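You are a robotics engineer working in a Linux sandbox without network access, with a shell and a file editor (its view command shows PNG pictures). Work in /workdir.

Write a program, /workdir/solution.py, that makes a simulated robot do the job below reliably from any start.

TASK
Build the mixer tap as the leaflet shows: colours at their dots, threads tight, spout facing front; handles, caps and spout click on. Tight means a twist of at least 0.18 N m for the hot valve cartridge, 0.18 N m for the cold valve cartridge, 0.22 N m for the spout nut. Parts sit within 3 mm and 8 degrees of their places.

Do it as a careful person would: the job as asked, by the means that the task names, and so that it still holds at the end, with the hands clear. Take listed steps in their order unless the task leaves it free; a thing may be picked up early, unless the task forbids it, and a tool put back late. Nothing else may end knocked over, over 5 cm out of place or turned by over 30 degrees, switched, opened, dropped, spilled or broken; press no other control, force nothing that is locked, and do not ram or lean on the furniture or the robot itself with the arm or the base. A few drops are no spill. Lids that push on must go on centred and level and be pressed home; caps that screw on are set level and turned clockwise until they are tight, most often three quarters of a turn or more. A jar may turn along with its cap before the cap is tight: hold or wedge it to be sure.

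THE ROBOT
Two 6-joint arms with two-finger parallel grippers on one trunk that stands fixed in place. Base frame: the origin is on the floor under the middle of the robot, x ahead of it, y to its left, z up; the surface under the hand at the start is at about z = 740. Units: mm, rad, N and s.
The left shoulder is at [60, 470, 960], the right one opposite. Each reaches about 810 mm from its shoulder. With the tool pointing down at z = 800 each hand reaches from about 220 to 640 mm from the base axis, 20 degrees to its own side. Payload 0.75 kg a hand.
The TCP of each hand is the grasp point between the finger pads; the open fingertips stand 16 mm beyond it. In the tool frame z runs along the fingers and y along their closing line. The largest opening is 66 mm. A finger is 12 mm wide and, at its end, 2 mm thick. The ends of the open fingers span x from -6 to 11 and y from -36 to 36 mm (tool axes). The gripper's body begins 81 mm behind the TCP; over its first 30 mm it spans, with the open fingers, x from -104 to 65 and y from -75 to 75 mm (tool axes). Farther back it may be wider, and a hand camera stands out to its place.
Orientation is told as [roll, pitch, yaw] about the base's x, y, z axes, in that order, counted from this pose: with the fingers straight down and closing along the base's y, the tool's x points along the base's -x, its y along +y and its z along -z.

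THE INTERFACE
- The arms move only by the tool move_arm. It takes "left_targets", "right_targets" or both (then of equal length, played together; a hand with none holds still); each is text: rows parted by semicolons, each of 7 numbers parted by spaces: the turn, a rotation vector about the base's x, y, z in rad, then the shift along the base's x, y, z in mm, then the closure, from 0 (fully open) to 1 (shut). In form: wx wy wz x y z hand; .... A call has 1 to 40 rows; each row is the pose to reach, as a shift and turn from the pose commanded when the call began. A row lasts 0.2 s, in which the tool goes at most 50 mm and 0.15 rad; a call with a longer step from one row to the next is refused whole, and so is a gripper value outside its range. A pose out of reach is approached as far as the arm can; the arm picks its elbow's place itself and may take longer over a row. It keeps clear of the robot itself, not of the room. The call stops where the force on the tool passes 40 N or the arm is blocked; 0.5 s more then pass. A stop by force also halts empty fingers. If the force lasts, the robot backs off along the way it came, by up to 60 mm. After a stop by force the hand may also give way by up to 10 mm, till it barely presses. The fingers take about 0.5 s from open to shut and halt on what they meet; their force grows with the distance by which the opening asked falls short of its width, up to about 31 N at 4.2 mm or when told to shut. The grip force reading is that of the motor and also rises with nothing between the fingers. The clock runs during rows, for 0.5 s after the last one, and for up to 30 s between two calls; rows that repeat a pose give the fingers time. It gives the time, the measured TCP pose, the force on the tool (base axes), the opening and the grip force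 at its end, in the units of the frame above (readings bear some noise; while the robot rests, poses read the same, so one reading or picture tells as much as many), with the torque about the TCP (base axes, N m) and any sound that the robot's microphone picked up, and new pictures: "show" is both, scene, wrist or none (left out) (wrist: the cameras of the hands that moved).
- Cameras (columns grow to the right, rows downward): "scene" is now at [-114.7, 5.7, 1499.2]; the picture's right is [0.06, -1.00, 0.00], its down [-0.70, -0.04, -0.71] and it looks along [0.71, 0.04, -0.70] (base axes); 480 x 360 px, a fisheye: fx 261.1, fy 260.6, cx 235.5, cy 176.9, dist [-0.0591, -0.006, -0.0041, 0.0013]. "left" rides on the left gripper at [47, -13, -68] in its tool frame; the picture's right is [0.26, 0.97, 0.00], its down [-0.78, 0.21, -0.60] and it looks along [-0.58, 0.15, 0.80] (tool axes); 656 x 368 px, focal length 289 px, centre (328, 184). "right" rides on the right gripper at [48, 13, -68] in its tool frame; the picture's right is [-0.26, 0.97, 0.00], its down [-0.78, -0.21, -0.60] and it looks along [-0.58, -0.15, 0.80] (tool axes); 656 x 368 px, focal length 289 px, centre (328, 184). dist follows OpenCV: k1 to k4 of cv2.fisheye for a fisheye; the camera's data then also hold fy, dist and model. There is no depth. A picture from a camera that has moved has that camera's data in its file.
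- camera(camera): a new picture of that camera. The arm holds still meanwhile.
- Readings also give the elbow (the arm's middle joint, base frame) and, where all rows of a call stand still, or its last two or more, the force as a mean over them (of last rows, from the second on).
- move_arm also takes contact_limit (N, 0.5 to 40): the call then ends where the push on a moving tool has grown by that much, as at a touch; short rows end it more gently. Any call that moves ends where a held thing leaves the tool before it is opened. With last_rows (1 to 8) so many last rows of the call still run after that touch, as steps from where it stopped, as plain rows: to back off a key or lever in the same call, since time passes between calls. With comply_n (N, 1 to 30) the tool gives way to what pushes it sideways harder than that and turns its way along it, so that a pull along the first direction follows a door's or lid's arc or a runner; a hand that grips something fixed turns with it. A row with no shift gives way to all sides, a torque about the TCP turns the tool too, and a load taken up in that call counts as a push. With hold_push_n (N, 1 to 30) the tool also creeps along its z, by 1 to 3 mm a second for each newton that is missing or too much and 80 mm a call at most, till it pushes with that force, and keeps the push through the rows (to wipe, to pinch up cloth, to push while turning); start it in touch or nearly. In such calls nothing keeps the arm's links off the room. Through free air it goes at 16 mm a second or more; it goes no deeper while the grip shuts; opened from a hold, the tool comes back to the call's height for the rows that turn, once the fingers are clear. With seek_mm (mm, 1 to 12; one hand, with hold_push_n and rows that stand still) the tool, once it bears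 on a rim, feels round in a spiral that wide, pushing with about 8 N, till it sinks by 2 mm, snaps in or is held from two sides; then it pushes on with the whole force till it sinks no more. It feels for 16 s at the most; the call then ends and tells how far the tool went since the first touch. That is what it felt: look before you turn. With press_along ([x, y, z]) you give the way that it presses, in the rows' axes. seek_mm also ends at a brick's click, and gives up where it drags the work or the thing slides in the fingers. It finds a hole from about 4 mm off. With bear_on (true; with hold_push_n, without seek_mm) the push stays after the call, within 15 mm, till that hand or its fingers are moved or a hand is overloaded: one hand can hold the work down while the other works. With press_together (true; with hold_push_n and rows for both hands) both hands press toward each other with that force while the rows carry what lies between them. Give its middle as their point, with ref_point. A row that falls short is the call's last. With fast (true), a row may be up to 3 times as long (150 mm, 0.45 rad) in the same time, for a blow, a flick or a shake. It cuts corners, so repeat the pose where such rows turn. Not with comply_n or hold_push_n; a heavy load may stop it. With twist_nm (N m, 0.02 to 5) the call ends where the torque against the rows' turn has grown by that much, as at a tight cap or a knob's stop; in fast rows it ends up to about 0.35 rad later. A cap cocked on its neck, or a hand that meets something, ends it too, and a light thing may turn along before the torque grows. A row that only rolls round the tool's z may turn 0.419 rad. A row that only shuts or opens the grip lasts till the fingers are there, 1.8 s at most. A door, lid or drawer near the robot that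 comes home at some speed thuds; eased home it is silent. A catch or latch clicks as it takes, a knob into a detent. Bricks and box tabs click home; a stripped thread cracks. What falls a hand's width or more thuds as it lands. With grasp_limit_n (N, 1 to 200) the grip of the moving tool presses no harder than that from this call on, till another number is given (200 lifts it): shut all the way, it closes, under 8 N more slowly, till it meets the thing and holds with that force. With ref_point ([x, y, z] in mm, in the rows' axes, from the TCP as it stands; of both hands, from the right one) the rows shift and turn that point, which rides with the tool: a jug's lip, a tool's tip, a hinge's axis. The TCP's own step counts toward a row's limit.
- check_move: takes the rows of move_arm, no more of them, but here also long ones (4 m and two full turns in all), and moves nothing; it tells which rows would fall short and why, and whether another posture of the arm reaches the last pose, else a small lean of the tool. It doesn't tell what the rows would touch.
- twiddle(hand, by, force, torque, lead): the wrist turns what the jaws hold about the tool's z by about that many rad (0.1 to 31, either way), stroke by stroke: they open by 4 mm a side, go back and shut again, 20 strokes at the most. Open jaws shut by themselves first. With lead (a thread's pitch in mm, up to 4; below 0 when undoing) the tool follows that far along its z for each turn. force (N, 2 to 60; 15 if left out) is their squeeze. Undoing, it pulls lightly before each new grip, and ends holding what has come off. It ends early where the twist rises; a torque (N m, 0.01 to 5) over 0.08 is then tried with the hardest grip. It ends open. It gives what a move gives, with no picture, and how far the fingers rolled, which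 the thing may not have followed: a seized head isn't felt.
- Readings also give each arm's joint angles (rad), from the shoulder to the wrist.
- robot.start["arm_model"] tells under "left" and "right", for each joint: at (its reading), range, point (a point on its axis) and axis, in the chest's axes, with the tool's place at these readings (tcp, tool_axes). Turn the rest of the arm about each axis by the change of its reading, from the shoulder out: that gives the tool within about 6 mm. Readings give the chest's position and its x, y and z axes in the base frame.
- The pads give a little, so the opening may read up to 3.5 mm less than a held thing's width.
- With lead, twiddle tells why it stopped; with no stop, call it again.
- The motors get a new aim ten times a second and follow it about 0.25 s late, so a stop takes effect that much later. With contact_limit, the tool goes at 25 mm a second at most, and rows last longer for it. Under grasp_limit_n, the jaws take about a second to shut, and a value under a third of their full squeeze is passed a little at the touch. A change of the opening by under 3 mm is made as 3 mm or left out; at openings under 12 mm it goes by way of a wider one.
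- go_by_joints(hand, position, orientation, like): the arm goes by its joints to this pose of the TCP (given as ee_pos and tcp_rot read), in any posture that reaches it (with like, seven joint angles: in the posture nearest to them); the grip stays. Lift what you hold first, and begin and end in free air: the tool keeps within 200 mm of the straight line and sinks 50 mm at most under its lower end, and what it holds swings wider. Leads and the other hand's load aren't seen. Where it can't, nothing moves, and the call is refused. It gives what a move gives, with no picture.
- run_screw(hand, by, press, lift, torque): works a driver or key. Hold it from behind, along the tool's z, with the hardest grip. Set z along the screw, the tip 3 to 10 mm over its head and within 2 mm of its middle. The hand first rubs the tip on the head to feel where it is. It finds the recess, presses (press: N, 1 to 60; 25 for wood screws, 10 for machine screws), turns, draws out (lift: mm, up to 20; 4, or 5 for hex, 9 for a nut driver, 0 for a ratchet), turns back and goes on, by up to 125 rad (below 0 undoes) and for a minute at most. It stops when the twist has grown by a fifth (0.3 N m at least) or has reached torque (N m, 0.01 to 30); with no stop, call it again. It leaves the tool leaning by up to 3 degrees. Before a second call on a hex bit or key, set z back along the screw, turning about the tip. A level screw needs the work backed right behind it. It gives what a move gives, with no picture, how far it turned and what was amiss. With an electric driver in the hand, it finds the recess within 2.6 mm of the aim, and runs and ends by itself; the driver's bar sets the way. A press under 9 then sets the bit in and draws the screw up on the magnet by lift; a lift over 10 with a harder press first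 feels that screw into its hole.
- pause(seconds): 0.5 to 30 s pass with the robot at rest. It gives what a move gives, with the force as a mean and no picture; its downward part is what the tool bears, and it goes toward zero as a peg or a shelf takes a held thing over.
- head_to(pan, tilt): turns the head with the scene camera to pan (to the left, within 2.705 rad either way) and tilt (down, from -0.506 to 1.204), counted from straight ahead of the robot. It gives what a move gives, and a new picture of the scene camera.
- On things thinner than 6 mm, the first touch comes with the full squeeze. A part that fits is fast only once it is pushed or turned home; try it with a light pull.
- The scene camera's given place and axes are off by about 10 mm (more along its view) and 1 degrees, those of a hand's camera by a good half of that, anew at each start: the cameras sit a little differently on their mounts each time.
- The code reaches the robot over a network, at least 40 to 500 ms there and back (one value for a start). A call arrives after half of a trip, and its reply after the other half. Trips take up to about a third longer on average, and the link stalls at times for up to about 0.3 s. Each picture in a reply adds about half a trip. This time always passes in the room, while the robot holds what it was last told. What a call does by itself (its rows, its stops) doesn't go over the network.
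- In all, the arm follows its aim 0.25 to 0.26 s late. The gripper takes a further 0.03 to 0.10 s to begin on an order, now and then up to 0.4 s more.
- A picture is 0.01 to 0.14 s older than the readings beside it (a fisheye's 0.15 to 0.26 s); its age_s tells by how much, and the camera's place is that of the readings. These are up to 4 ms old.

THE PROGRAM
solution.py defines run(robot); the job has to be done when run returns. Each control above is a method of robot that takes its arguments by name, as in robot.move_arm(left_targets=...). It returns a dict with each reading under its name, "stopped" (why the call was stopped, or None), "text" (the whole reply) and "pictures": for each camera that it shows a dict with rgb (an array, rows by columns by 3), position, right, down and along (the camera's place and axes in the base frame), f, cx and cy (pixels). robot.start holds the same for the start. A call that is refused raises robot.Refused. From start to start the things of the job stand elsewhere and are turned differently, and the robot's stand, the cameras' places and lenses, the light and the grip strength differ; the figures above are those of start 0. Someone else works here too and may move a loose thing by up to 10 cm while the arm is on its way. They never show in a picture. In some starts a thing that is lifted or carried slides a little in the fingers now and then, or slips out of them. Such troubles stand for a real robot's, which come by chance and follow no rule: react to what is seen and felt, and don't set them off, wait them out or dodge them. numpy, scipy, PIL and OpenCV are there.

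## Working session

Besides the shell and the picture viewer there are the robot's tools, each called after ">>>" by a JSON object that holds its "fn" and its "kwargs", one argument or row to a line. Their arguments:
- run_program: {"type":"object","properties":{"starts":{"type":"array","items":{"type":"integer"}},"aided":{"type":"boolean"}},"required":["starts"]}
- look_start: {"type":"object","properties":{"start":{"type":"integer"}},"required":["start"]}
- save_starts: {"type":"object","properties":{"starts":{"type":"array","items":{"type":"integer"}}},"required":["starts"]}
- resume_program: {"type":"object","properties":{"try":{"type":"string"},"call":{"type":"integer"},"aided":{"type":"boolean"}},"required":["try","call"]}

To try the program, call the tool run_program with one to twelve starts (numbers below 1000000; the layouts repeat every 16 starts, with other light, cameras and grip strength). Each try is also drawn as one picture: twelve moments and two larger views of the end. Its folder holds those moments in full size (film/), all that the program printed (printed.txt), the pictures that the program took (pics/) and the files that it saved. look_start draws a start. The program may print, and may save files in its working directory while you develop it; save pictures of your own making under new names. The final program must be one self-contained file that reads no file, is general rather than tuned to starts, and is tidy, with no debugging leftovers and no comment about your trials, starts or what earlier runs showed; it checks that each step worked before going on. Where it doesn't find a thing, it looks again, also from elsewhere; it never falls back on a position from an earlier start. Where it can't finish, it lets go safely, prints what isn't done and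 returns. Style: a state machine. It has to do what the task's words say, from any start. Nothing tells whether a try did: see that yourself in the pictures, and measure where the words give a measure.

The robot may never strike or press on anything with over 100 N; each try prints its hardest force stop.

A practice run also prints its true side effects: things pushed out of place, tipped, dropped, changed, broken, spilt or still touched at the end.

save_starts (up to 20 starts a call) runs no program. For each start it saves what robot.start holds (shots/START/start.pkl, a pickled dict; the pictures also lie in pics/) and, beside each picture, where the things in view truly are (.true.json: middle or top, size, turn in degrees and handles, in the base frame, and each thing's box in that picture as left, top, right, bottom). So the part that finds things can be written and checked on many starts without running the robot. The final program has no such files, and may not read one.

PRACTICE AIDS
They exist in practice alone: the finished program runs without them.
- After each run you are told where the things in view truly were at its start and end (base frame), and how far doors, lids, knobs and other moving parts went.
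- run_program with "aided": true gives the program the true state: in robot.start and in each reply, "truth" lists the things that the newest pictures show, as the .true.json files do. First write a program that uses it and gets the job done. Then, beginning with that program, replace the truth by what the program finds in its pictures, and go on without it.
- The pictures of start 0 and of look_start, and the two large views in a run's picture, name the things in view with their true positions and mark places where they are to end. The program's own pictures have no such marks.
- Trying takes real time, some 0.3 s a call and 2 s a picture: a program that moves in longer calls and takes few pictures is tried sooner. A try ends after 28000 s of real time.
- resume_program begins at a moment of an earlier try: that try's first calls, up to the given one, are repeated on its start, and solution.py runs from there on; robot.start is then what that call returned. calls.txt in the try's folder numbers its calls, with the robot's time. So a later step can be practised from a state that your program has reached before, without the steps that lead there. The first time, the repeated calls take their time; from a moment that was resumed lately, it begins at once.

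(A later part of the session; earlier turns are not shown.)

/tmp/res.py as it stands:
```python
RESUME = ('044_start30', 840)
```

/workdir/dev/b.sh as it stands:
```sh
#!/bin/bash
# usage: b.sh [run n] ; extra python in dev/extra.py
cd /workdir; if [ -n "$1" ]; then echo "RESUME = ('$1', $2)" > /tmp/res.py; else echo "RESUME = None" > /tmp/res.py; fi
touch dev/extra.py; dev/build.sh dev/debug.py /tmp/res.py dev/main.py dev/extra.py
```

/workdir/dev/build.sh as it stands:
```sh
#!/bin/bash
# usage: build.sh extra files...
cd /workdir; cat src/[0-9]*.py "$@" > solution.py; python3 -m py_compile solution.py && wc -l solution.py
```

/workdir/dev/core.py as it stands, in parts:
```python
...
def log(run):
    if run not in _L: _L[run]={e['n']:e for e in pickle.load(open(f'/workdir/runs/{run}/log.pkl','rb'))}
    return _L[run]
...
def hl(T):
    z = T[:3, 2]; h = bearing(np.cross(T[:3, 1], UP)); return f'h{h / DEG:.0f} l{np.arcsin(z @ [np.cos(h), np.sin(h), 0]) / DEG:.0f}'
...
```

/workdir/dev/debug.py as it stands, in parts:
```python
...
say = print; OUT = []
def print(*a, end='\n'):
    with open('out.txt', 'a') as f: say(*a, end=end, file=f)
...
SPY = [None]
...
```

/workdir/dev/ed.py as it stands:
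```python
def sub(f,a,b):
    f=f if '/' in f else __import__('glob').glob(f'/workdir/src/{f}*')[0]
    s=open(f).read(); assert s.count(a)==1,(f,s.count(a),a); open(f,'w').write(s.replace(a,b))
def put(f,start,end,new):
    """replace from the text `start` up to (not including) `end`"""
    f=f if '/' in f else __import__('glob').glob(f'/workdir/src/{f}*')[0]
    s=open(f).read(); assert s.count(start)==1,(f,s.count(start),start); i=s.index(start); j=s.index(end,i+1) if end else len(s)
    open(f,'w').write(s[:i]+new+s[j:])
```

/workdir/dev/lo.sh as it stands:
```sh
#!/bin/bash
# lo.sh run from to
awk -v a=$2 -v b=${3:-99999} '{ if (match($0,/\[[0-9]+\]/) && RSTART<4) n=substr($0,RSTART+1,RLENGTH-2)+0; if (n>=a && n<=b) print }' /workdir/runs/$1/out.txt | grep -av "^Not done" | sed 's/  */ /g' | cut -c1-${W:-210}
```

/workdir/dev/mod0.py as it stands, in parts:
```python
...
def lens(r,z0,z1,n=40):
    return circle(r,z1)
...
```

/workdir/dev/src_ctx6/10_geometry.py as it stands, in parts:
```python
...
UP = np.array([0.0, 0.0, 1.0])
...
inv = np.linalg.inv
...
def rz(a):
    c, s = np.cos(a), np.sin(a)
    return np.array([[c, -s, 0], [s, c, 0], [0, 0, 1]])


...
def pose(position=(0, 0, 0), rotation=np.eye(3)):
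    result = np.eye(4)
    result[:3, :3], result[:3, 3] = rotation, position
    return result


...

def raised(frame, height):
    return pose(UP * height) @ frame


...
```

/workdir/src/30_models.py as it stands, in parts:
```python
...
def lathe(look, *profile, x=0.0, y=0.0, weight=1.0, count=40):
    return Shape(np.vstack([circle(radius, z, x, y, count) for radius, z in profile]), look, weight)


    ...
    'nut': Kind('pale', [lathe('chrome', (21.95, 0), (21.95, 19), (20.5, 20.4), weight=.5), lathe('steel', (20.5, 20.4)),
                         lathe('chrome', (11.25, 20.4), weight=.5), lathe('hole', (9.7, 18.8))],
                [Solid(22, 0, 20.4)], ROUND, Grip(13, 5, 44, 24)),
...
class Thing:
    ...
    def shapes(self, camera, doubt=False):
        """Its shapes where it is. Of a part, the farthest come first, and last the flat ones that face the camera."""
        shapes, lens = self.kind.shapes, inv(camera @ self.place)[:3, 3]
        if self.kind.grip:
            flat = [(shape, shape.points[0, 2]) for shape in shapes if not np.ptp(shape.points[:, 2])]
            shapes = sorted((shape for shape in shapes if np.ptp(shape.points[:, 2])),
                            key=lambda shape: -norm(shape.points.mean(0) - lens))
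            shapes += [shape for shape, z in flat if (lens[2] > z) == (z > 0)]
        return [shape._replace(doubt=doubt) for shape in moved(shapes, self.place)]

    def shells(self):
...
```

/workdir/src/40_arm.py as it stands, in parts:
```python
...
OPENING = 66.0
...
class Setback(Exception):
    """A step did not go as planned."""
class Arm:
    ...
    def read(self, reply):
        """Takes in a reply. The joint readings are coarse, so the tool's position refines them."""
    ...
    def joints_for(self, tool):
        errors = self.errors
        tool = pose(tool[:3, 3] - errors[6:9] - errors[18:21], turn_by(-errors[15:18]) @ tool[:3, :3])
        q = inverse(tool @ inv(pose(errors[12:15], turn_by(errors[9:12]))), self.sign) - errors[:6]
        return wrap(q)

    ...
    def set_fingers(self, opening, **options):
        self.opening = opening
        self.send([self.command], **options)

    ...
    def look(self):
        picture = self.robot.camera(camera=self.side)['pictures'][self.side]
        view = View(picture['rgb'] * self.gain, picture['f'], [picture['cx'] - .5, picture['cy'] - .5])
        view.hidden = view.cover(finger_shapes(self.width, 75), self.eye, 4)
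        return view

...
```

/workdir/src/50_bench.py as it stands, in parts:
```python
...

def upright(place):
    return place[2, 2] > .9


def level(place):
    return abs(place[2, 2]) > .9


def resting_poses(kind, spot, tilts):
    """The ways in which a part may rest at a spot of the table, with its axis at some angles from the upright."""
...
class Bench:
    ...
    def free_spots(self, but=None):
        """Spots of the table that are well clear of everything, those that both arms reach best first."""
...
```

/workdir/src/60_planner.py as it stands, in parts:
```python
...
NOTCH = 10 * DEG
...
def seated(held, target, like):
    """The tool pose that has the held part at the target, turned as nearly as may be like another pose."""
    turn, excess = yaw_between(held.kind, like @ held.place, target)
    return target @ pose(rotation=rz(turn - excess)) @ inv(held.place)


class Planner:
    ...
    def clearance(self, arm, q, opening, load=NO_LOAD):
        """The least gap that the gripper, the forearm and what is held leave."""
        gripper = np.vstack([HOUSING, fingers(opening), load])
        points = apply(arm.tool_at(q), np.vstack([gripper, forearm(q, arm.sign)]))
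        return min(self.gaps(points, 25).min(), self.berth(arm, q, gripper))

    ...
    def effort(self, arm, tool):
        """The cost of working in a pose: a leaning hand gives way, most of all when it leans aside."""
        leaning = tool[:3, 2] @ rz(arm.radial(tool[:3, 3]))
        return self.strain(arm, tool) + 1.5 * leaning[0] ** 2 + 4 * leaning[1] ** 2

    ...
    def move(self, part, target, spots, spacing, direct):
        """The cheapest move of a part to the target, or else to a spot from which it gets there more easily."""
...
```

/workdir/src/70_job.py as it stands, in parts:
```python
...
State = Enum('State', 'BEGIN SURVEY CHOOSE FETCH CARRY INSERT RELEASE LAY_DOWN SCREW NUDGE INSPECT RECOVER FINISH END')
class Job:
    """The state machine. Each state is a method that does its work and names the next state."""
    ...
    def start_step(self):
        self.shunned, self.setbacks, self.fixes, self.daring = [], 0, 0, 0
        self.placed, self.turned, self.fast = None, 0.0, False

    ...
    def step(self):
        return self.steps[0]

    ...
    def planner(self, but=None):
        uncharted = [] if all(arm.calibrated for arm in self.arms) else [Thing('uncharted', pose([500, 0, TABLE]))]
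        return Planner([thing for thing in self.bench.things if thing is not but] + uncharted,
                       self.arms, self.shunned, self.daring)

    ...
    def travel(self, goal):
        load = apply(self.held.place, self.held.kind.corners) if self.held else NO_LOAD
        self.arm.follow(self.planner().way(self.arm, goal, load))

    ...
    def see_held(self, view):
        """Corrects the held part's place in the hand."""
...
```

>>> {"fn": "resume_program", "kwargs": {
  "try": "044_start30",
  "call": 840,
  "aided": true
}}

```text
start 30: the program ran to its end; ended at 1718 s after 36 calls; force stops 0; side effects: none; picture: runs/045_start30/film.png
truly, at the start (base frame, mm): valve seal middle [400.0, 0.0, 743.0], turned 89.0 degrees; chrome shroud middle [610.0, -65.0, 759.0], turned -65.0 degrees; valve seal middle [570.0, -323.0, 743.0], turned 57.0 degrees; chrome shroud middle [579.0, -237.0, 759.0], turned -39.0 degrees; nylon gland ring middle [488.0, 150.0, 743.0], turned 107.0 degrees; spout nut middle [307.0, -151.0, 750.0], turned -124.0 degrees; swan neck spout middle [539.0, -460.0, 835.0], turned -90.0 degrees; hot valve cartridge middle [294.0, 51.0, 753.0], turned 46.0 degrees; cold valve cartridge middle [586.0, 15.0, 753.0], turned 168.0 degrees; hot cross handle middle [356.0, 258.0, 755.0], turned -152.0 degrees; cold cross handle middle [283.0, -244.0, 755.0], turned -36.0 degrees; hot index cap middle [366.0, -182.0, 746.0], turned 108.0 degrees; cold index cap middle [472.0, -392.0, 746.0], turned 178.0 degrees
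truly, at the end (base frame, mm): valve seal middle [490.0, -226.0, 790.0], turned 57.0 degrees; chrome shroud middle [490.0, -226.0, 801.0], turned -55.0 degrees; valve seal middle [490.0, -74.0, 790.0], turned 80.0 degrees; chrome shroud middle [491.0, -73.0, 801.0], turned -37.0 degrees; nylon gland ring middle [490.0, -150.0, 801.0], turned 55.0 degrees; spout nut middle [490.0, -150.0, 798.0], turned -154.0 degrees; swan neck spout middle [451.0, -151.0, 865.0], turned -89.0 degrees; hot valve cartridge middle [490.0, -74.0, 809.0], turned 97.0 degrees; cold valve cartridge middle [490.0, -226.0, 809.0], turned 142.0 degrees; hot cross handle middle [490.0, -74.0, 841.0], turned 180.0 degrees; cold cross handle middle [490.0, -226.0, 841.0], turned 0.0 degrees; hot index cap middle [490.0, -74.0, 856.0], turned 28.0 degrees
left [] clock 1718
real 39 cpu 4 calls 876
```

```bash
cd /workdir; dev/lo.sh 045_start30 840 900 | grep -av see_body | cut -c1-150
```

```text
[840] t=0 CHOOSE spout
 plan right 2.9 at [ 489. -154. 876.] pick h-97 l-41 put h-90 l-40 to [ 489. -154. 784.] cpu 0.3
[840] t=0 FETCH spout
 [842] fit see_part 0.88 135 r[-0.9 0.9 -0.4] t[-0. 0.7 -2.1]
 [842] fit see_part 0.87 132 r[-0. 0.1 0.1] t[-0.1 0.2 -0.3]
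 [845] come miss [ 0.2 -0.5 -0.2] a1.4
 [846] close w 19.0
 [847] bear F-3 foot [-1. 1.4 39.1] tilt 0.8
 [849] ~~ heard: pop
 [849] bear F-6 foot [ 0.9 8.5 54.4] tilt 2.4
 [850] bear F-6 foot [ 1.3 11.2 73.3] tilt 2.9
[851] t=1670 CARRY spout
 [853] fit see_held 0.81 116 r[ 1.5 -4.7 -0.6] t[-0.1 -0.8 0.2]
[853] t=1672 INSERT spout
 [856] come foot [-0.9 -1.6 73.5] tilt 0.4
 [857] fit see_held 0.91 128 r[ 0.7 -5.1 -1.2] t[ 0. -0.3 -0.6]
 [857] sink foot [ 0. -2.7 73.6] tilt 0.5
 [859] settle foot [-0.3 -0.2 70.7] tilt 0.5
 [866] sink foot [ 0.1 -0.1 43.9] tilt 0.6
 [868] ~~ heard: snap
 [868] press True foot [ 2. -5.1 39.1] tilt 2.2
[868] t=1692 RELEASE spout
[871] t=1698 INSPECT spout
 [873] fit measure 0.87 106 r[0.7 0.3 2. ] t[-0.2 0.8 -2.8]
 [875] fit measure 0.90 77 r[ 0.3 -0. 1.3] t[ 0.4 0.1 -3.1]
 measured spout (array([0.5, 0.2, 1.6]), array([-0.1, 0.2, -2.3]))
 truth [('spout nut', [490.0, -150.0, 798.0], 0, -154.0), ('swan neck spout', [451.0, -151.0, 865.0], 0, -89.0)]
[875] t=1710 FINISH 
```

```bash
cd /workdir; cat > dev/x_drop.py <<'EOF'
_load = load_state
def load_state(*a):
    job, st = _load(*a); job.__dict__.setdefault('daring', 0); job.bench.__dict__.setdefault('dropped', set())
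    for t in job.bench.things: t.handy = True
    job.steps = [next(s for s in job.steps if s.name == n) for n in NAMES]; return job, st
SEEN = {}; FLIPPED = set()
def best_tool(self, places):
    P = self.planner(); tools = [p @ pose(rotation=rz(t * NOTCH)) @ inv(self.held.place) for p in places for t in range(0, 36, 36 // self.held.kind.symmetry)]
    def cost(T):
        c = P.effort(self.arm, T) + 12 * T[2, 1] ** 2
        return c if np.isfinite(c) and T[2, 2] < -.2 and P.clearance(self.arm, self.arm.joints_for(T), 50) > 6 else np.inf
    return min(tools, key=cost)
def tr(self): return [(t['name'], t['centre'], t['tilt'], t['yaw']) for t in SPY[0].truth if self.step.name.split()[-1] in t['name']]
_carry, _lay = Job.carry, Job.lay_down
def carry(self):
    name = self.step.name; SEEN[name] = SEEN.get(name, 0) + 1
    if SEEN[name] == 1:
        spots = self.bench.free_spots()
        T = best_tool(self, [raised(p, HEIGHT) for s in spots[:2] for p in resting_poses(self.held.kind, s, [TILT])])
        self.travel(T); self.arm.set_fingers(OPENING); self.robot.pause(seconds=2); self.arm.look(); say('dropped', tr(self)); self.arm.opening = 0
        raise Setback('test drop')
    self.travel(raised(self.arm.tool, 30)); self.see_held(self.arm.look()); say('recovered', name, 'setbacks', self.setbacks)
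    self.move = self.move._replace(put=self.move.pick, target=self.origin); _lay(self); self.move.thing.fitted = True
    self.steps.pop(0); self.start_step(); return State.CHOOSE if self.steps else State.FINISH
def lay_down(self):
    name = self.step.name
    if FLIP and name in SEEN and name not in FLIPPED and len(self.held.kind.tilts) == 3 and abs(self.origin[2, 2]) < .7:
        FLIPPED.add(name); places = [p for s in self.bench.free_spots()[:2] for p in resting_poses(self.held.kind, s, self.held.kind.tilts[-1:])]
        T = best_tool(self, places); self.move = self.move._replace(put=T, target=T @ self.held.place); _lay(self); self.arm.look(); say('flipped', tr(self))
        self.bench.things.remove(self.move.thing); return State.SURVEY
    r = _lay(self); self.arm.look(); say('  laid', tr(self)); return r
Job.carry, Job.lay_down = carry, lay_down
EOF
(cat dev/x_drop.py; echo "NAMES=['nut','shroud','red handle','red cap','spout','gland ring','seal']; FLIP=True; TILT=65; HEIGHT=35") > dev/extra.py; grep -a -m2 "CHOOSE" runs/044_start23/out.txt; ls runs/044_start23/state00[0-5]*
```

```text
[46] t=105 CHOOSE seal
[74] t=175 CHOOSE seal
runs/044_start23/state0025.pkl
runs/044_start23/state0046.pkl
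runs/044_start23/state0057.pkl
runs/044_start23/state0059.pkl
```

```bash
cd /workdir; dev/b.sh 044_start23 46
```

```text
1949 solution.py
```

>>> {"fn": "resume_program", "kwargs": {
  "try": "044_start23",
  "call": 46,
  "aided": true
}}

```text
start 23: the program crashed; ended at 105 s after 0 calls; force stops 0; side effects: none; picture: runs/046_start23/film.png
truly, at the start (base frame, mm): chrome shroud middle [549.0, 184.0, 759.0], turned 38.0 degrees; valve seal middle [351.0, -116.0, 743.0], turned 22.0 degrees; chrome shroud middle [511.0, -94.0, 759.0], turned 134.0 degrees; nylon gland ring middle [572.0, 37.0, 743.0], turned -131.0 degrees; spout nut middle [587.0, -136.0, 750.0], turned 96.0 degrees; swan neck spout middle [489.0, -260.0, 835.0], turned -90.0 degrees; hot valve cartridge middle [319.0, 97.0, 753.0], turned 3.0 degrees; cold valve cartridge middle [298.0, 259.0, 753.0], turned -8.0 degrees; hot cross handle middle [282.0, 388.0, 755.0], turned 84.0 degrees; cold cross handle middle [425.0, -155.0, 755.0], turned 180.0 degrees; cold index cap middle [393.0, -232.0, 746.0], turned -34.0 degrees
truly, at the end (base frame, mm): chrome shroud middle [549.0, 184.0, 759.0], turned 38.0 degrees; valve seal middle [351.0, -116.0, 743.0], turned 22.0 degrees; chrome shroud middle [511.0, -94.0, 759.0], turned 134.0 degrees; nylon gland ring middle [572.0, 37.0, 743.0], turned -131.0 degrees; spout nut middle [587.0, -136.0, 750.0], turned 96.0 degrees; swan neck spout middle [489.0, -260.0, 835.0], turned -90.0 degrees; hot valve cartridge middle [319.0, 97.0, 753.0], turned 3.0 degrees; cold valve cartridge middle [298.0, 259.0, 753.0], turned -8.0 degrees; hot cross handle middle [282.0, 388.0, 755.0], turned 84.0 degrees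; cold cross handle middle [425.0, -155.0, 755.0], turned 180.0 degrees; cold index cap middle [393.0, -232.0, 746.0], turned -34.0 degrees
left ['nut', 'shroud', 'red handle', 'red cap', 'spout', 'gland ring', 'seal'] clock 0
real 0 cpu 1 calls 46
Traceback (most recent call last):
  File "solution.py", line 1864, in run
    try: main(r)
         ~~~~^^^
  File "solution.py", line 1915, in main
    try: job.run(state)
         ~~~~~~~^^^^^^^
  File "solution.py", line 1371, in run
    state = getattr(self, state.name.lower())()
  File "solution.py", line 1880, in g
    t = time.process_time(); r = f(self)
                                 ~^^^^^^
  File "solution.py", line 1406, in choose
    self.move = self.rescue()
                ~~~~~~~~~~~^^
  File "solution.py", line 1617, in rescue
    turn = max(index for index, step in enumerate(self.steps) if step.name == part.name)
ValueError: max() iterable argument is empty
```

```bash
cd /workdir; echo "Job.rescue = lambda self: Move()" >> dev/x_drop.py; (cat dev/x_drop.py; echo "NAMES=['nut','shroud','red handle','red cap','spout','gland ring','seal']; FLIP=True; TILT=65; HEIGHT=35") > dev/extra.py; dev/b.sh 044_start23 46
```

```text
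1950 solution.py
```

>>> {"fn": "resume_program", "kwargs": {
  "try": "044_start23",
  "call": 46,
  "aided": true
}}

```text
start 23: the program ran to its end; ended at 639 s after 147 calls; force stops 0; side effects: none; picture: runs/047_start23/film.png
truly, at the start (base frame, mm): chrome shroud middle [549.0, 184.0, 759.0], turned 38.0 degrees; valve seal middle [351.0, -116.0, 743.0], turned 22.0 degrees; chrome shroud middle [511.0, -94.0, 759.0], turned 134.0 degrees; nylon gland ring middle [572.0, 37.0, 743.0], turned -131.0 degrees; spout nut middle [587.0, -136.0, 750.0], turned 96.0 degrees; swan neck spout middle [489.0, -260.0, 835.0], turned -90.0 degrees; hot valve cartridge middle [319.0, 97.0, 753.0], turned 3.0 degrees; cold valve cartridge middle [298.0, 259.0, 753.0], turned -8.0 degrees; hot cross handle middle [282.0, 388.0, 755.0], turned 84.0 degrees; cold cross handle middle [425.0, -155.0, 755.0], turned 180.0 degrees; cold index cap middle [393.0, -232.0, 746.0], turned -34.0 degrees
truly, at the end (base frame, mm): chrome shroud middle [549.0, 184.0, 759.0], turned 38.0 degrees; valve seal middle [351.0, -116.0, 743.0], turned 22.0 degrees; chrome shroud middle [511.0, -94.0, 759.0], turned 134.0 degrees; nylon gland ring middle [572.0, 37.0, 743.0], turned -131.0 degrees; spout nut middle [312.0, -218.0, 761.0], turned -174.0 degrees; swan neck spout middle [489.0, -260.0, 835.0], turned -90.0 degrees; hot valve cartridge middle [319.0, 97.0, 753.0], turned 3.0 degrees; cold valve cartridge middle [298.0, 259.0, 753.0], turned -8.0 degrees; hot cross handle middle [282.0, 388.0, 755.0], turned 84.0 degrees; cold cross handle middle [425.0, -155.0, 755.0], turned 180.0 degrees; cold index cap middle [393.0, -232.0, 746.0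], turned -34.0 degrees
dropped [('spout nut', [331.0, -43.0, 751.0], 180, 38.0)]
  laid [('spout nut', [312.0, -218.0, 762.0], 90, -174.0)]
  laid [('spout nut', [312.0, -218.0, 761.0], 90, -174.0)]
left ['nut', 'shroud', 'red handle', 'red cap', 'spout', 'gland ring', 'seal'] clock 638
real 377 cpu 137 calls 193
```

```bash
cd /workdir; dev/lo.sh 047_start23 46 200 | grep -av "see_body" | cut -c1-130 | head -70
```

```text
[46] t=0 CHOOSE nut
 plan right 1.0 at [ 595. -137. 753.] pick h30 l20 put h51 l20 to [446. 47. 794.] cpu 0.4
[46] t=0 FETCH nut
 [48] fit see_part 0.75 110 r[0. 0. 0.] t[-0.4 -0.4 -1.1]
 [51] come miss [-1.2 -1. -3. ] a0.4
 [52] close w 43.0
CARRY: test drop
[57] t=127 RECOVER nut
[59] t=130 SURVEY nut
 [63] fit see_part 0.80 75 r[ 0. -0. -0.1] t[-1.1 2.9 0.1]
 [63] found [('nut', [337.0, -48.0, 747.0])] 1.1
[63] t=148 CHOOSE nut
 plan right 10.9 at [337. -48. 747.] pick h-90 l-40 put h96 l50 to [ 321. -233. 762.] cpu 25.7
[63] t=148 FETCH nut
 [65] fit see_part 0.73 30 r[ 0. -0. 0.] t[ 0.7 -0.1 -0.1]
 [69] come miss [-0.3 -0.5 -1.4] a1.0
 [70] close w 42.8
[71] t=190 LAY_DOWN nut
 [73] fit see_held 0.82 40 r[-0.2 -2.2 -0.1] t[-0.9 -0.3 0.4]
 [76] come miss [-0. -0.4 -0.7] a0.8
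 [76] sink miss [-0. -0.4 0.3] a0.8
[80] t=206 CHOOSE nut
 plan right 8.4 at [ 320. -220. 762.] pick h-84 l50 put h-70 l-40 to [320. 0. 740.] cpu 2.6
[80] t=206 FETCH nut
 [83] fit see_part 0.48 86 r[1.3 0.2 0.8] t[ 0.1 0.1 -0.9]
FETCH: the nut is not where it was
[83] t=220 RECOVER nut
[85] t=223 SURVEY nut
 [89] found [('nut', [320.0, -222.0, 762.0])] 1.1
[89] t=239 CHOOSE nut
 plan right 6.4 at [ 320. -222. 762.] pick h97 l-43 put h100 l40 to [320. 0. 740.] cpu 2.2
[89] t=239 FETCH nut
 [91] fit see_part 0.43 46 r[-9.5 -1.1 0.4] t[ 0.6 -2.4 -0.3]
FETCH: the nut is not where it was
[91] t=247 RECOVER nut
[93] t=250 SURVEY nut
 [97] found [] 1.1
 [100] fit see_part 0.59 43 r[ 0. -0. 0.5] t[-0.1 -2.2 0. ]
 [100] found [] 0.0
 [102] found [] 0.0
 [104] found [] 0.0
 [106] fit see_part 0.79 41 r[ 0. -0. -0.1] t[-0.6 -0.7 0. ]
 [106] fit see_part 0.85 44 r[-0.6 0.5 0.4] t[ 2.1 -4.2 0.3]
 [106] found [] 0.0
 [110] fit see_part 0.74 57 r[-0. -0. 0.7] t[0.2 2.8 0.1]
 [110] found [('nut', [321.0, -220.0, 762.0])] 1.0
[110] t=305 CHOOSE nut
 plan right 7.4 at [ 321. -220. 762.] pick h-83 l45 put h70 l-44 to [ 280. -160. 740.] cpu 8.6
[110] t=305 FETCH nut
 [112] fit see_part 0.51 83 r[-0.8 -0.1 -0. ] t[-0.4 0.2 -0.8]
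 [116] come miss [-0.2 0.3 0.4] a0.5
 [117] close w 43.3
[118] t=330 LAY_DOWN nut
 [120] ~~ right hand out of reach, approached as far as the arm can: row 34 (row 34: joint 2, 5 at its end (1 is at the shoulder);
LAY_DOWN: the right arm was stopped: out of reach
[120] t=346 RECOVER nut
[122] t=348 LAY_DOWN nut
 [125] fit see_held 0.79 174 r[1. 1. 1.] t[ 1.1 -0.2 0.6]
 [127] come miss [-1.1 -0.3 0.4] a0.2
 [128] sink miss [-0.5 0.8 -0.9] a0.6
[132] t=370 CHOOSE nut
 plan right 7.9 at [ 321. -220. 762.] pick h-83 l46 put h70 l-44 to [ 280. -160. 740.] cpu 9.6
[132] t=370 FETCH nut
 [134] fit see_part 0.45 78 r[ 4.4 0.5 -3.5] t[0.2 1.8 0.1]
FETCH: the nut is not where it was
[134] t=381 RECOVER nut
[136] t=384 SURVEY nut
 [140] found [('nut', [324.0, -219.0, 762.0])] 0.9
[140] t=400 CHOOSE nut
 plan right 8.6 at [ 324. -219. 762.] pick h97 l-48 put h100 l40 to [320. 0. 740.] cpu 2.9
```

```bash
cd /workdir; python3 dev/sh.py 047_start23 65 73 83 91 112 125 -c 3 -s .42 --last 12 >/dev/null; ls runs/047_start23/o00{65,73,83,91}* runs/047_start23/o01{12,25}*; python3 dev/sh.py 047_start23 65_1 73_0 83_1 91_1 112_1 125_0 -c 3 -s .8 --crop 300,100,950,650; grep -a "out of reach" runs/047_start23/out.txt | head -2
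```

```text
runs/047_start23/o0065_0.jpg
runs/047_start23/o0065_1.jpg
runs/047_start23/o0073_0.jpg
runs/047_start23/o0083_0.jpg
runs/047_start23/o0083_1.jpg
runs/047_start23/o0091_0.jpg
runs/047_start23/o0091_1.jpg
runs/047_start23/o0112_0.jpg
runs/047_start23/o0112_1.jpg
runs/047_start23/o0125_0.jpg
6 (880, 1560, 3)
  [120] ~~ right hand out of reach, approached as far as the arm can: row 34 (row 34: joint 2, 5 at its end (1 is at the shoulder); short by 46.0 mm and 0.07 rad)
LAY_DOWN: the right arm was stopped: out of reach
```

View /workdir/pics/m.png

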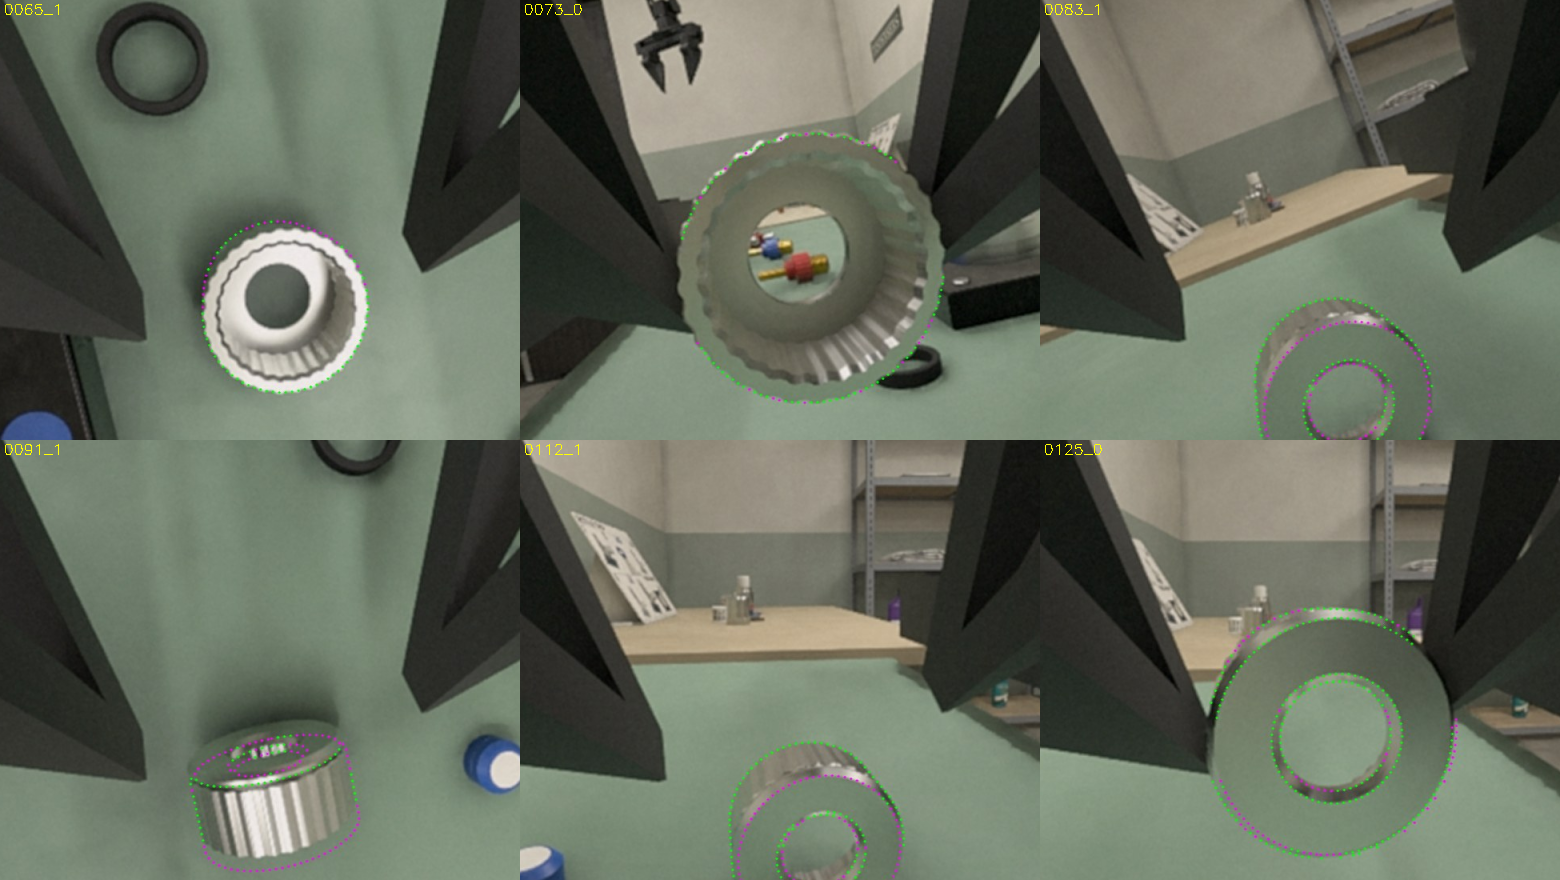

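```bash
cd /workdir; python3 - <<'EOF'
exec(open('/workdir/dev/core.py').read())
L=log('047_start23')
for n in 118,119,120:
    d=L[n]['d']; print(n,d['right_joint angles'],d['right_ee_pos'],len(L[n]['kw']['right_targets'].split(';')))
job,st=load_state('047_start23',110); print(st)
job,st=load_state('047_start23',120); arm=job.arms[1]; m=job.move
for T in m.put, seated(job.held, raised(m.target,50), m.put), seated(job.held, m.target, m.put): print(hl(T),T[:3,3],arm.joints_for(T))
print(job.held.place, inv(m.put)@m.target)
EOF
```

```text
118 [0.979, 0.773, 0.0, 1.513, -0.298, 1.576, 2.498] [305.4, -210.1, 793.0] 4
119 [0.874, 0.763, 0.0, 1.223, 1.098, 2.131, -0.094] [198.7, -69.1, 986.4] 40
120 [0.801, 1.223, 0.0, 0.555, 2.115, 2.19, -1.827] [308.1, -14.9, 1051.2] 40
choose
h170 l44 [292.03 -62.22 743.19] [ 0.8   1.83  0.47  2.06  2.42 -1.9 ]
h170 l44 [292.03 -62.22 793.19] [ 0.8   1.76  0.47  2.13  2.39 -1.81]
h170 l44 [292.03 -62.22 743.19] [ 0.8   1.83  0.47  2.06  2.42 -1.9 ]
[[ 0.7   0.13  0.7  -3.27]
 [ 0.18 -0.98 -0.    0.06]
 [ 0.69  0.13 -0.72 20.86]
 [ 0.    0.    0.    1.  ]] [[ 0.7   0.13  0.7  -3.27]
 [ 0.18 -0.98 -0.    0.06]
 [ 0.69  0.13 -0.72 20.86]
 [ 0.    0.    0.    1.  ]]
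```

```bash
cd /workdir; python3 - <<'EOF'
exec(open('/workdir/dev/ed.py').read())
sub('30','''            shapes += [shape for shape, z in flat if (lens[2] > z) == (z > 0)]
''','''            shapes += [shape for shape, z in flat if (lens[2] > z) == (z > 0)]
            doubt = doubt or self.kind.hue == 'pale' and not level(self.place)
''')
sub('50','''def upright(place):
    return place[2, 2] > .9


def level(place):
    return abs(place[2, 2]) > .9


''','')
sub('10','''def raised(frame''','''def upright(place):
    return place[2, 2] > .9


def level(place):
    return abs(place[2, 2]) > .9


def raised(frame''')
sub('30',"lathe('hole', (9.7, 18.8))],","lathe('hole', (9.7, 18.8)), lathe('chrome', (18, 0))],")
put('/workdir/dev/x_drop.py','def lay_down','Job.carry,','''def lay_down(self):
    r = _lay(self); self.arm.look(); say('  laid', tr(self)); return r
_recover = Job.recover
def recover(self):
    r = _recover(self)
    if self.setbacks > 3 and not self.held:
        say('GAVE UP', self.step.name); self.steps.pop(0); self.start_step(); return State.CHOOSE if self.steps else State.FINISH
    return r
Job.recover = recover
''')
EOF
(cat dev/x_drop.py; echo "NAMES=['shroud','red handle','red cap','spout','gland ring','blue handle','blue cap','nut']; TILT=65; HEIGHT=35") > dev/extra.py;  dev/b.sh 044_start23 46
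```

```text
1953 solution.py
```

>>> {"fn": "resume_program", "kwargs": {
  "try": "044_start23",
  "call": 46,
  "aided": true
}}

```text
start 23: the program ran to its end; ended at 6019 s after 1519 calls; force stops 0; side effects: none; picture: runs/048_start23/film.png
truly, at the start (base frame, mm): chrome shroud middle [549.0, 184.0, 759.0], turned 38.0 degrees; valve seal middle [351.0, -116.0, 743.0], turned 22.0 degrees; chrome shroud middle [511.0, -94.0, 759.0], turned 134.0 degrees; nylon gland ring middle [572.0, 37.0, 743.0], turned -131.0 degrees; spout nut middle [587.0, -136.0, 750.0], turned 96.0 degrees; swan neck spout middle [489.0, -260.0, 835.0], turned -90.0 degrees; hot valve cartridge middle [319.0, 97.0, 753.0], turned 3.0 degrees; cold valve cartridge middle [298.0, 259.0, 753.0], turned -8.0 degrees; hot cross handle middle [282.0, 388.0, 755.0], turned 84.0 degrees; cold cross handle middle [425.0, -155.0, 755.0], turned 180.0 degrees; cold index cap middle [393.0, -232.0, 746.0], turned -34.0 degrees
truly, at the end (base frame, mm): chrome shroud middle [277.0, -55.0, 759.0], turned 164.0 degrees; valve seal middle [351.0, -116.0, 743.0], turned 22.0 degrees; chrome shroud middle [237.0, -43.0, 760.0], turned -122.0 degrees; nylon gland ring middle [273.0, -172.0, 743.0], turned -2.0 degrees; spout nut middle [371.0, -157.0, 750.0], turned 171.0 degrees; swan neck spout middle [335.0, 111.0, 752.0], turned -125.0 degrees; hot valve cartridge middle [331.0, 83.0, 753.0], turned -81.0 degrees; cold valve cartridge middle [298.0, 259.0, 753.0], turned -8.0 degrees; hot cross handle middle [262.0, 16.0, 755.0], turned 70.0 degrees; cold cross handle middle [357.0, 127.0, 755.0], turned 22.0 degrees; hot index cap middle [281.0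, -148.0, 749.0], turned -173.0 degrees; cold index cap middle [313.0, -8.0, 746.0], turned -70.0 degrees
oud', [315.0, 23.0, 759.0], 0, -172.0)]
  laid [('chrome shroud', [275.0, -54.0, 760.0], 96, 164.0), ('chrome shroud', [316.0, 25.0, 759.0], 0, -172.0)]
  laid [('chrome shroud', [275.0, -54.0, 760.0], 96, 164.0), ('chrome shroud', [315.0, 24.0, 759.0], 0, -172.0)]
  laid [('chrome shroud', [275.0, -54.0, 760.0], 96, 164.0), ('chrome shroud', [316.0, 24.0, 759.0], 0, -173.0)]
  laid [('chrome shroud', [275.0, -54.0, 760.0], 96, 164.0), ('chrome shroud', [315.0, 25.0, 759.0], 0, -173.0)]
  laid [('chrome shroud', [275.0, -54.0, 760.0], 96, 164.0), ('chrome shroud', [316.0, 23.0, 759.0], 0, -173.0)]
  laid [('chrome shroud', [275.0, -54.0, 760.0], 96, 164.0), ('chrome shroud', [315.0, 26.0, 759.0], 0, -174.0)]
  laid [('chrome shroud', [275.0, -54.0, 760.0], 96, 164.0), ('chrome shroud', [315.0, 25.0, 759.0], 0, -174.0)]
  laid [('chrome shroud', [275.0, -54.0, 760.0], 96, 164.0), ('chrome shroud', [315.0, 24.0, 759.0], 0, -174.0)]
  laid [('chrome shroud', [275.0, -54.0, 760.0], 96, 164.0), ('chrome shroud', [316.0, 24.0, 759.0], 0, -174.0)]
  laid [('chrome shroud', [275.0, -54.0, 760.0], 96, 164.0), ('chrome shroud', [315.0, 25.0, 759.0], 0, -174.0)]
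  laid [('chrome shroud', [275.0, -54.0, 760.0], 96, 164.0), ('chrome shroud', [316.0, 24.0, 759.0], 0, -174.0)]
  laid [('chrome shroud', [275.0, -54.0, 760.0], 96, 164.0), ('chrome shroud', [315.0, 24.0, 759.0], 0, -174.0)]
  laid [('chrome shroud', [275.0, -54.0, 760.0], 96, 164.0), ('chrome shroud', [315.0, 24.0, 759.0], 0, -174.0)]
GAVE UP shroud
dropped [('hot cross handle', [262.0, 15.0, 755.0], 0, 70.0), ('cold cross handle', [425.0, -155.0, 755.0], 0, 180.0)]
recovered red handle setbacks 1
dropped [('hot index cap', [273.0, -149.0, 750.0], 90, -175.0)]
GAVE UP red cap
dropped [('spout nut', [587.0, -136.0, 750.0], 0, 96.0), ('swan neck spout', [335.0, 111.0, 752.0], 92, -125.0)]
GAVE UP spout
dropped [('nylon gland ring', [272.0, -172.0, 743.0], 0, -3.0)]
recovered gland ring setbacks 1
dropped [('hot cross handle', [262.0, 16.0, 755.0], 0, 70.0), ('cold cross handle', [357.0, 127.0, 755.0], 157, 22.0)]
GAVE UP blue handle
dropped [('hot index cap', [281.0, -148.0, 749.0], 90, -173.0), ('cold index cap', [313.0, -8.0, 746.0], 180, -70.0)]
GAVE UP blue cap
dropped [('spout nut', [426.0, -157.0, 751.0], 180, 108.0)]
  laid [('spout nut', [377.0, -156.0, 762.0], 90, 75.0)]
  laid [('spout nut', [371.0, -156.0, 750.0], 0, 171.0)]
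recovered nut setbacks 2
left [] clock 6019
real 5673 cpu 2940 calls 1565
```

```bash
cd /workdir; grep -a -v "laid" runs/048_start23/printed.txt | head -3 | cut -c1-200; grep -a -n "test drop" runs/048_start23/out.txt | head -20; awk '/test drop/{c++} c>=3' runs/048_start23/out.txt | grep -a -v "see_body\|come\|sink\|found \[\]\|RECOVER\|Not done\|SURVEY\|CHOOSE\|\] t=.*FETCH" | sed 's/  */ /g' | cut -c1-120 | head -90
```

```text
dropped [('chrome shroud', [275.0, -54.0, 760.0], 96, 164.0), ('chrome shroud', [511.0, -94.0, 759.0], 0, 134.0)]
GAVE UP shroud
dropped [('hot cross handle', [262.0, 15.0, 755.0], 0, 70.0), ('cold cross handle', [425.0, -155.0, 755.0], 0, 180.0)]
8:CARRY: test drop
415:CARRY: test drop
440:CARRY: test drop
569:CARRY: test drop
733:CARRY: test drop
792:CARRY: test drop
989:CARRY: test drop
1210:CARRY: test drop
CARRY: test drop
 [707] fit see_part 0.82 37 r[-0. -0. 0.1] t[ 1.1 -0.7 0.1]
 [707] found [('red cap', [280.0, -156.0, 749.0])] 2.5
 [713] fit see_part 1.00 20 r[ 0. 0. -0.3] t[-1.9 0.6 -0. ]
 [713] found [('blue cartridge', [307.0, 253.0, 753.0])] 2.6
 [715] found [('red cartridge', [331.0, 92.0, 753.0]), ('seal', [245.0, 157.0, 744.0])] 2.4
 [717] found [('gland ring', [578.0, 37.0, 744.0])] 2.5
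 [719] fit see_part 0.80 37 r[-0. -0. -0.2] t[1.6 0.3 0. ]
 [719] found [('red cap', [281.0, -155.0, 749.0]), ('blue handle', [432.0, -157.0, 760.0]), ('seal', [359.0, -120.0, 744
 [722] found [('nut', [595.0, -138.0, 753.0])] 1.5
 [724] fit see_part 0.78 42 r[0. 0. 0.2] t[-0.1 4.3 -0.1]
 [724] fit see_part 0.86 44 r[ 0.3 -0.4 2. ] t[ 3.4 9. -0.2]
 [724] found [('blue cap', [404.0, -235.0, 745.0])] 1.8
 [727] fit see_part 0.95 144 r[0. 0. 0.2] t[-0.1 -6.7 0.2]
 [729] fit see_part 0.68 54 r[ 0. -0. -1.6] t[1.8 0. 0.1]
 [735] fit see_part 0.82 41 r[-0. -0. 0.3] t[ 0.7 -3.4 0.1]
 [738] fit see_part 0.92 67 r[ 0. -0. 1.3] t[-1.7 5.8 0.3]
 [743] fit see_part 0.97 33 r[-0. -0. 1.1] t[-0.6 -2.8 0.1]
 [745] found [('shroud', [298.0, -29.0, 759.0])] 0.7
 [747] fit see_part 1.00 35 r[ 0. 0. -0.1] t[-0.5 1.1 -0. ]
 [747] fit see_part 0.94 40 r[-0.3 0.6 -1.5] t[-2.7 -8.1 0.5]
 [749] fit see_part 0.80 16 r[ 0. 0. -0.6] t[ 0.6 0.4 -0. ]
 [749] found [('shroud', [282.0, -74.0, 759.0])] 0.8
 [755] fit see_part 0.95 20 r[ 0. 0. -0.3] t[-1.6 0.3 -0. ]
 [755] found [('blue cartridge', [307.0, 253.0, 753.0])] 2.6
 [757] found [('red cartridge', [331.0, 92.0, 753.0]), ('seal', [245.0, 156.0, 744.0])] 2.4
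 [759] found [('gland ring', [578.0, 37.0, 744.0])] 2.4
 [761] fit see_part 0.83 39 r[-0. -0. -0.2] t[1.5 0. 0. ]
 [761] found [('red cap', [280.0, -155.0, 749.0]), ('blue handle', [431.0, -157.0, 760.0]), ('seal', [359.0, -120.0, 744
 [765] found [('nut', [595.0, -137.0, 753.0])] 1.5
 [767] fit see_part 0.79 41 r[ 0. 0. -0.5] t[-0.7 4.2 -0. ]
 [767] fit see_part 0.92 40 r[ 0.2 -0.5 1.7] t[2.3 8.3 0.1]
 [767] found [('blue cap', [403.0, -235.0, 745.0])] 2.6
 [770] fit see_part 0.94 143 r[0.1 0. 0.3] t[-0.1 -5.8 0.3]
 [772] fit see_part 0.55 43 r[0. 0. 0.3] t[-0.6 0.1 0. ]
 [778] fit see_part 0.84 43 r[-0. -0. 0.2] t[ 1.3 -3.2 0.1]
 [781] fit see_part 0.96 67 r[ 0. -0. -0.5] t[0.8 5.2 0.3]
 [786] fit see_part 1.00 33 r[-0. -0. 1.3] t[-0.7 -2.2 0. ]
 [788] found [('shroud', [297.0, -28.0, 759.0])] 0.6
 [790] fit see_part 1.00 35 r[ 0. -0. 0.2] t[-0.7 0.8 -0.1]
 [790] fit see_part 0.87 38 r[-0.3 0.4 -0.8] t[-2.6 -7.3 0.2]
 [792] fit see_part 0.95 19 r[ 0. 0. -0.6] t[ 0.8 5. -0.1]
 [792] found [('shroud', [278.0, -71.0, 759.0])] 0.8
 plan right 2.9 at [ 538. -269. 848.] pick h-90 l-40 put h-89 l-40 to [446. 47. 784.] cpu 0.3
 [797] fit see_part 0.92 46 r[-0.1 0. -0.1] t[-1.5 0.1 -0.4]
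 [797] fit see_part 0.85 138 r[0.7 0.4 0.8] t[-0.4 8.6 -2.7]
 [797] fit see_part 0.86 138 r[-0. 0. 0.] t[-0. 0.1 -0.2]
 plan right 2.9 at [ 538. -260. 846.] pick h-89 l-40 put h-89 l-40 to [446. 47. 784.] cpu 0.2
 [799] fit see_part 0.91 42 r[-0. 0. 0.2] t[ 0.1 -0.1 -0. ]
 [799] fit see_part 0.87 144 r[ 0. -0.1 0. ] t[-0.2 -0.6 0.1]
 [799] fit see_part 0.86 142 r[ 0. -0. 0.] t[0. 0. 0.]
 [804] close w 18.9
 [805] bear F-3 foot [ 90.3 -304.2 20.4] tilt 1.2
 [806] bear F-3 foot [ 91.1 -302.5 30.5] tilt 1.3
 [807] bear F-3 foot [ 90.4 -301.2 41.7] tilt 1.6
 [808] bear F-3 foot [ 91.9 -301.4 53.4] tilt 1.6
CARRY: test drop
 [820] fit see_part 1.00 21 r[-0. -0. -0.6] t[-0.4 -4.1 0.1]
 [820] found [('red cap', [351.0, 73.0, 749.0]), ('blue cartridge', [307.0, 253.0, 753.0])] 10.6
 [822] found [('seal', [245.0, 156.0, 744.0])] 18.9
 [824] fit see_part 0.89 42 r[-0. -0. -0.1] t[ 0.9 -0.5 0. ]
 [824] found [('spout', [298.0, 115.0, 752.0])] 16.9
 [826] found [('gland ring', [578.0, 36.0, 744.0])] 4.9
 [828] fit see_part 0.80 44 r[-0. -0. -0.] t[ 0.8 -0.3 0.2]
 [828] found [('blue handle', [433.0, -158.0, 760.0]), ('seal', [359.0, -121.0, 744.0])] 13.1
 [832] found [('nut', [595.0, -137.0, 753.0])] 7.7
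 [834] fit see_part 0.88 57 r[-3.9 2.1 -0. ] t[ 0.4 0.7 -0.1]
 [834] found [('blue cap', [403.0, -235.0, 745.0]), ('shroud', [285.0, -55.0, 759.0])] 14.6
 [837] fit see_part 0.94 143 r[0. 0. 0.2] t[-0.1 -5.4 0.2]
 [839] fit see_part 0.52 43 r[ 0. -0. 0.4] t[-0.8 0.1 0. ]
 [841] fit see_part 0.51 58 r[ 1.8 -1. 0.6] t[-0.3 -0.4 -0.4]
 [846] fit see_part 0.96 68 r[ 0. -0. -0.4] t[0.8 4.6 0.2]
 [848] fit see_part 0.75 64 r[-1.8 0.9 -0.4] t[ 1.2 0.6 -0.2]
 [850] fit see_part 0.72 48 r[ 0.3 -0.2 0.5] t[-0.5 0.2 -0.1]
 [850] found [('shroud', [238.0, -47.0, 759.0])] 7.0
 [853] fit see_part 1.00 33 r[-0. -0. 1.1] t[-0. -2.1 0. ]
 [855] fit see_part 0.39 42 r[ 2.1 -1.1 -0.8] t[ 1.6 1. -0. ]
 [857] fit see_part 0.85 22 r[ 0. 0. -0.5] t[-1. 3.3 -0.1]
 [857] fit see_part 0.61 45 r[-2.7 1.4 0.8] t[-0.6 1.5 0. ]
 [859] fit see_part 1.00 44 r[-0. -0. 0.5] t[ 0.1 -2.1 0.1]
 [862] fit see_part 0.85 51 r[ 0.1 0. -0.6] t[ 0.6 1.7 -0.5]
 [866] fit see_part 0.86 54 r[ 0. -0. -0.5] t[ 0.3 2.1 -0. ]
 plan right 3.5 at [298. 117. 751.] pick h63 l18 put h-99 l-70 to [446. 47. 784.] cpu 1.4
 [868] fit see_part 0.64 51 r[ 0. -0. -3.6] t[ 1.3 -0.4 0.2]
 [868] fit see_part 0.50 74 r[ 2.1 -1.1 0.4] t[ 0. -1.6 -1.1]
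 [868] fit see_part 0.50 74 r[ 2.1 -1.1 0.4] t[ 0. -1.6 -1.1]
FETCH: the spout is not where it was
 [875] fit see_part 0.88 30 r[-0. -0. 0.2] t[-0.3 -2.9 0. ]
 [879] fit see_part 0.95 144 r[0. 0. 3.7] t[-1.4 -4.3 0.1]
 [881] fit see_part 0.56 42 r[ 0. -0. 0.3] t[-0.7 0.1 0. ]
```

```bash
cd /workdir; grep -a -n "test drop" -A14 runs/048_start23/out.txt | grep -a "found \[(\|test drop" | cut -c1-110 | head -24;  grep -a "^[A-Z_]*: " runs/048_start23/out.txt | uniq -c; ls runs/048_start23/o0868*
```

```text
8:CARRY: test drop
13-  [64] found [('shroud', [279.0, -57.0, 759.0])] 1.1
415:CARRY: test drop
420-  [667] found [('red handle', [267.0, 9.0, 759.0])] 2.0
440:CARRY: test drop
445-  [707] found [('red cap', [280.0, -156.0, 749.0])] 2.5
452-  [713] found [('blue cartridge', [307.0, 253.0, 753.0])] 2.6
454-  [715] found [('red cartridge', [331.0, 92.0, 753.0]), ('seal', [245.0, 157.0, 744.0])] 2.4
569:CARRY: test drop
574-  [820] found [('red cap', [351.0, 73.0, 749.0]), ('blue cartridge', [307.0, 253.0, 753.0])] 10.6
576-  [822] found [('seal', [245.0, 156.0, 744.0])] 18.9
579-  [824] found [('spout', [298.0, 115.0, 752.0])] 16.9
581-  [826] found [('gland ring', [578.0, 36.0, 744.0])] 4.9
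733:CARRY: test drop
740-  [972] found [('gland ring', [281.0, -178.0, 744.0])] 16.4
792:CARRY: test drop
797-  [1036] found [('blue handle', [359.0, 120.0, 752.0]), ('spout', [298.0, 115.0, 752.0])] 9.4
989:CARRY: test drop
998-  [1220] found [('blue cap', [318.0, -12.0, 749.0])] 15.8
1210:CARRY: test drop
1218-  [1420] found [('nut', [416.0, -151.0, 762.0])] 40.6
      1 CARRY: test drop
      1 FETCH: the left arm was stopped: stopped in row 4 (left hand): the held thing left the tool; the commanded pose is now the measured one
      1 LAY_DOWN: the left arm was stopped: stopped in row 5 (left hand): the held thing left the tool; the commanded pose is now the measured one
      1 CHOOSE: neither hand can get the shroud to its place
      2 CARRY: test drop
      3 CHOOSE: neither hand can get the red cap to its place
      1 CARRY: test drop
      1 FETCH: the spout is not where it was
      2 SURVEY: the spout was not found
      2 CARRY: test drop
      3 CHOOSE: neither hand can get the blue handle to its place
      1 CARRY: test drop
      1 FETCH: the blue cap is not where it was
      2 CHOOSE: neither hand can get the blue cap to its place
      1 CARRY: test drop
      1 FETCH: the nut is not where it was
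runs/048_start23/o0868_0.jpg
runs/048_start23/o0868_1.jpg
runs/048_start23/o0868_2.jpg
runs/048_start23/o0868_3.jpg
```

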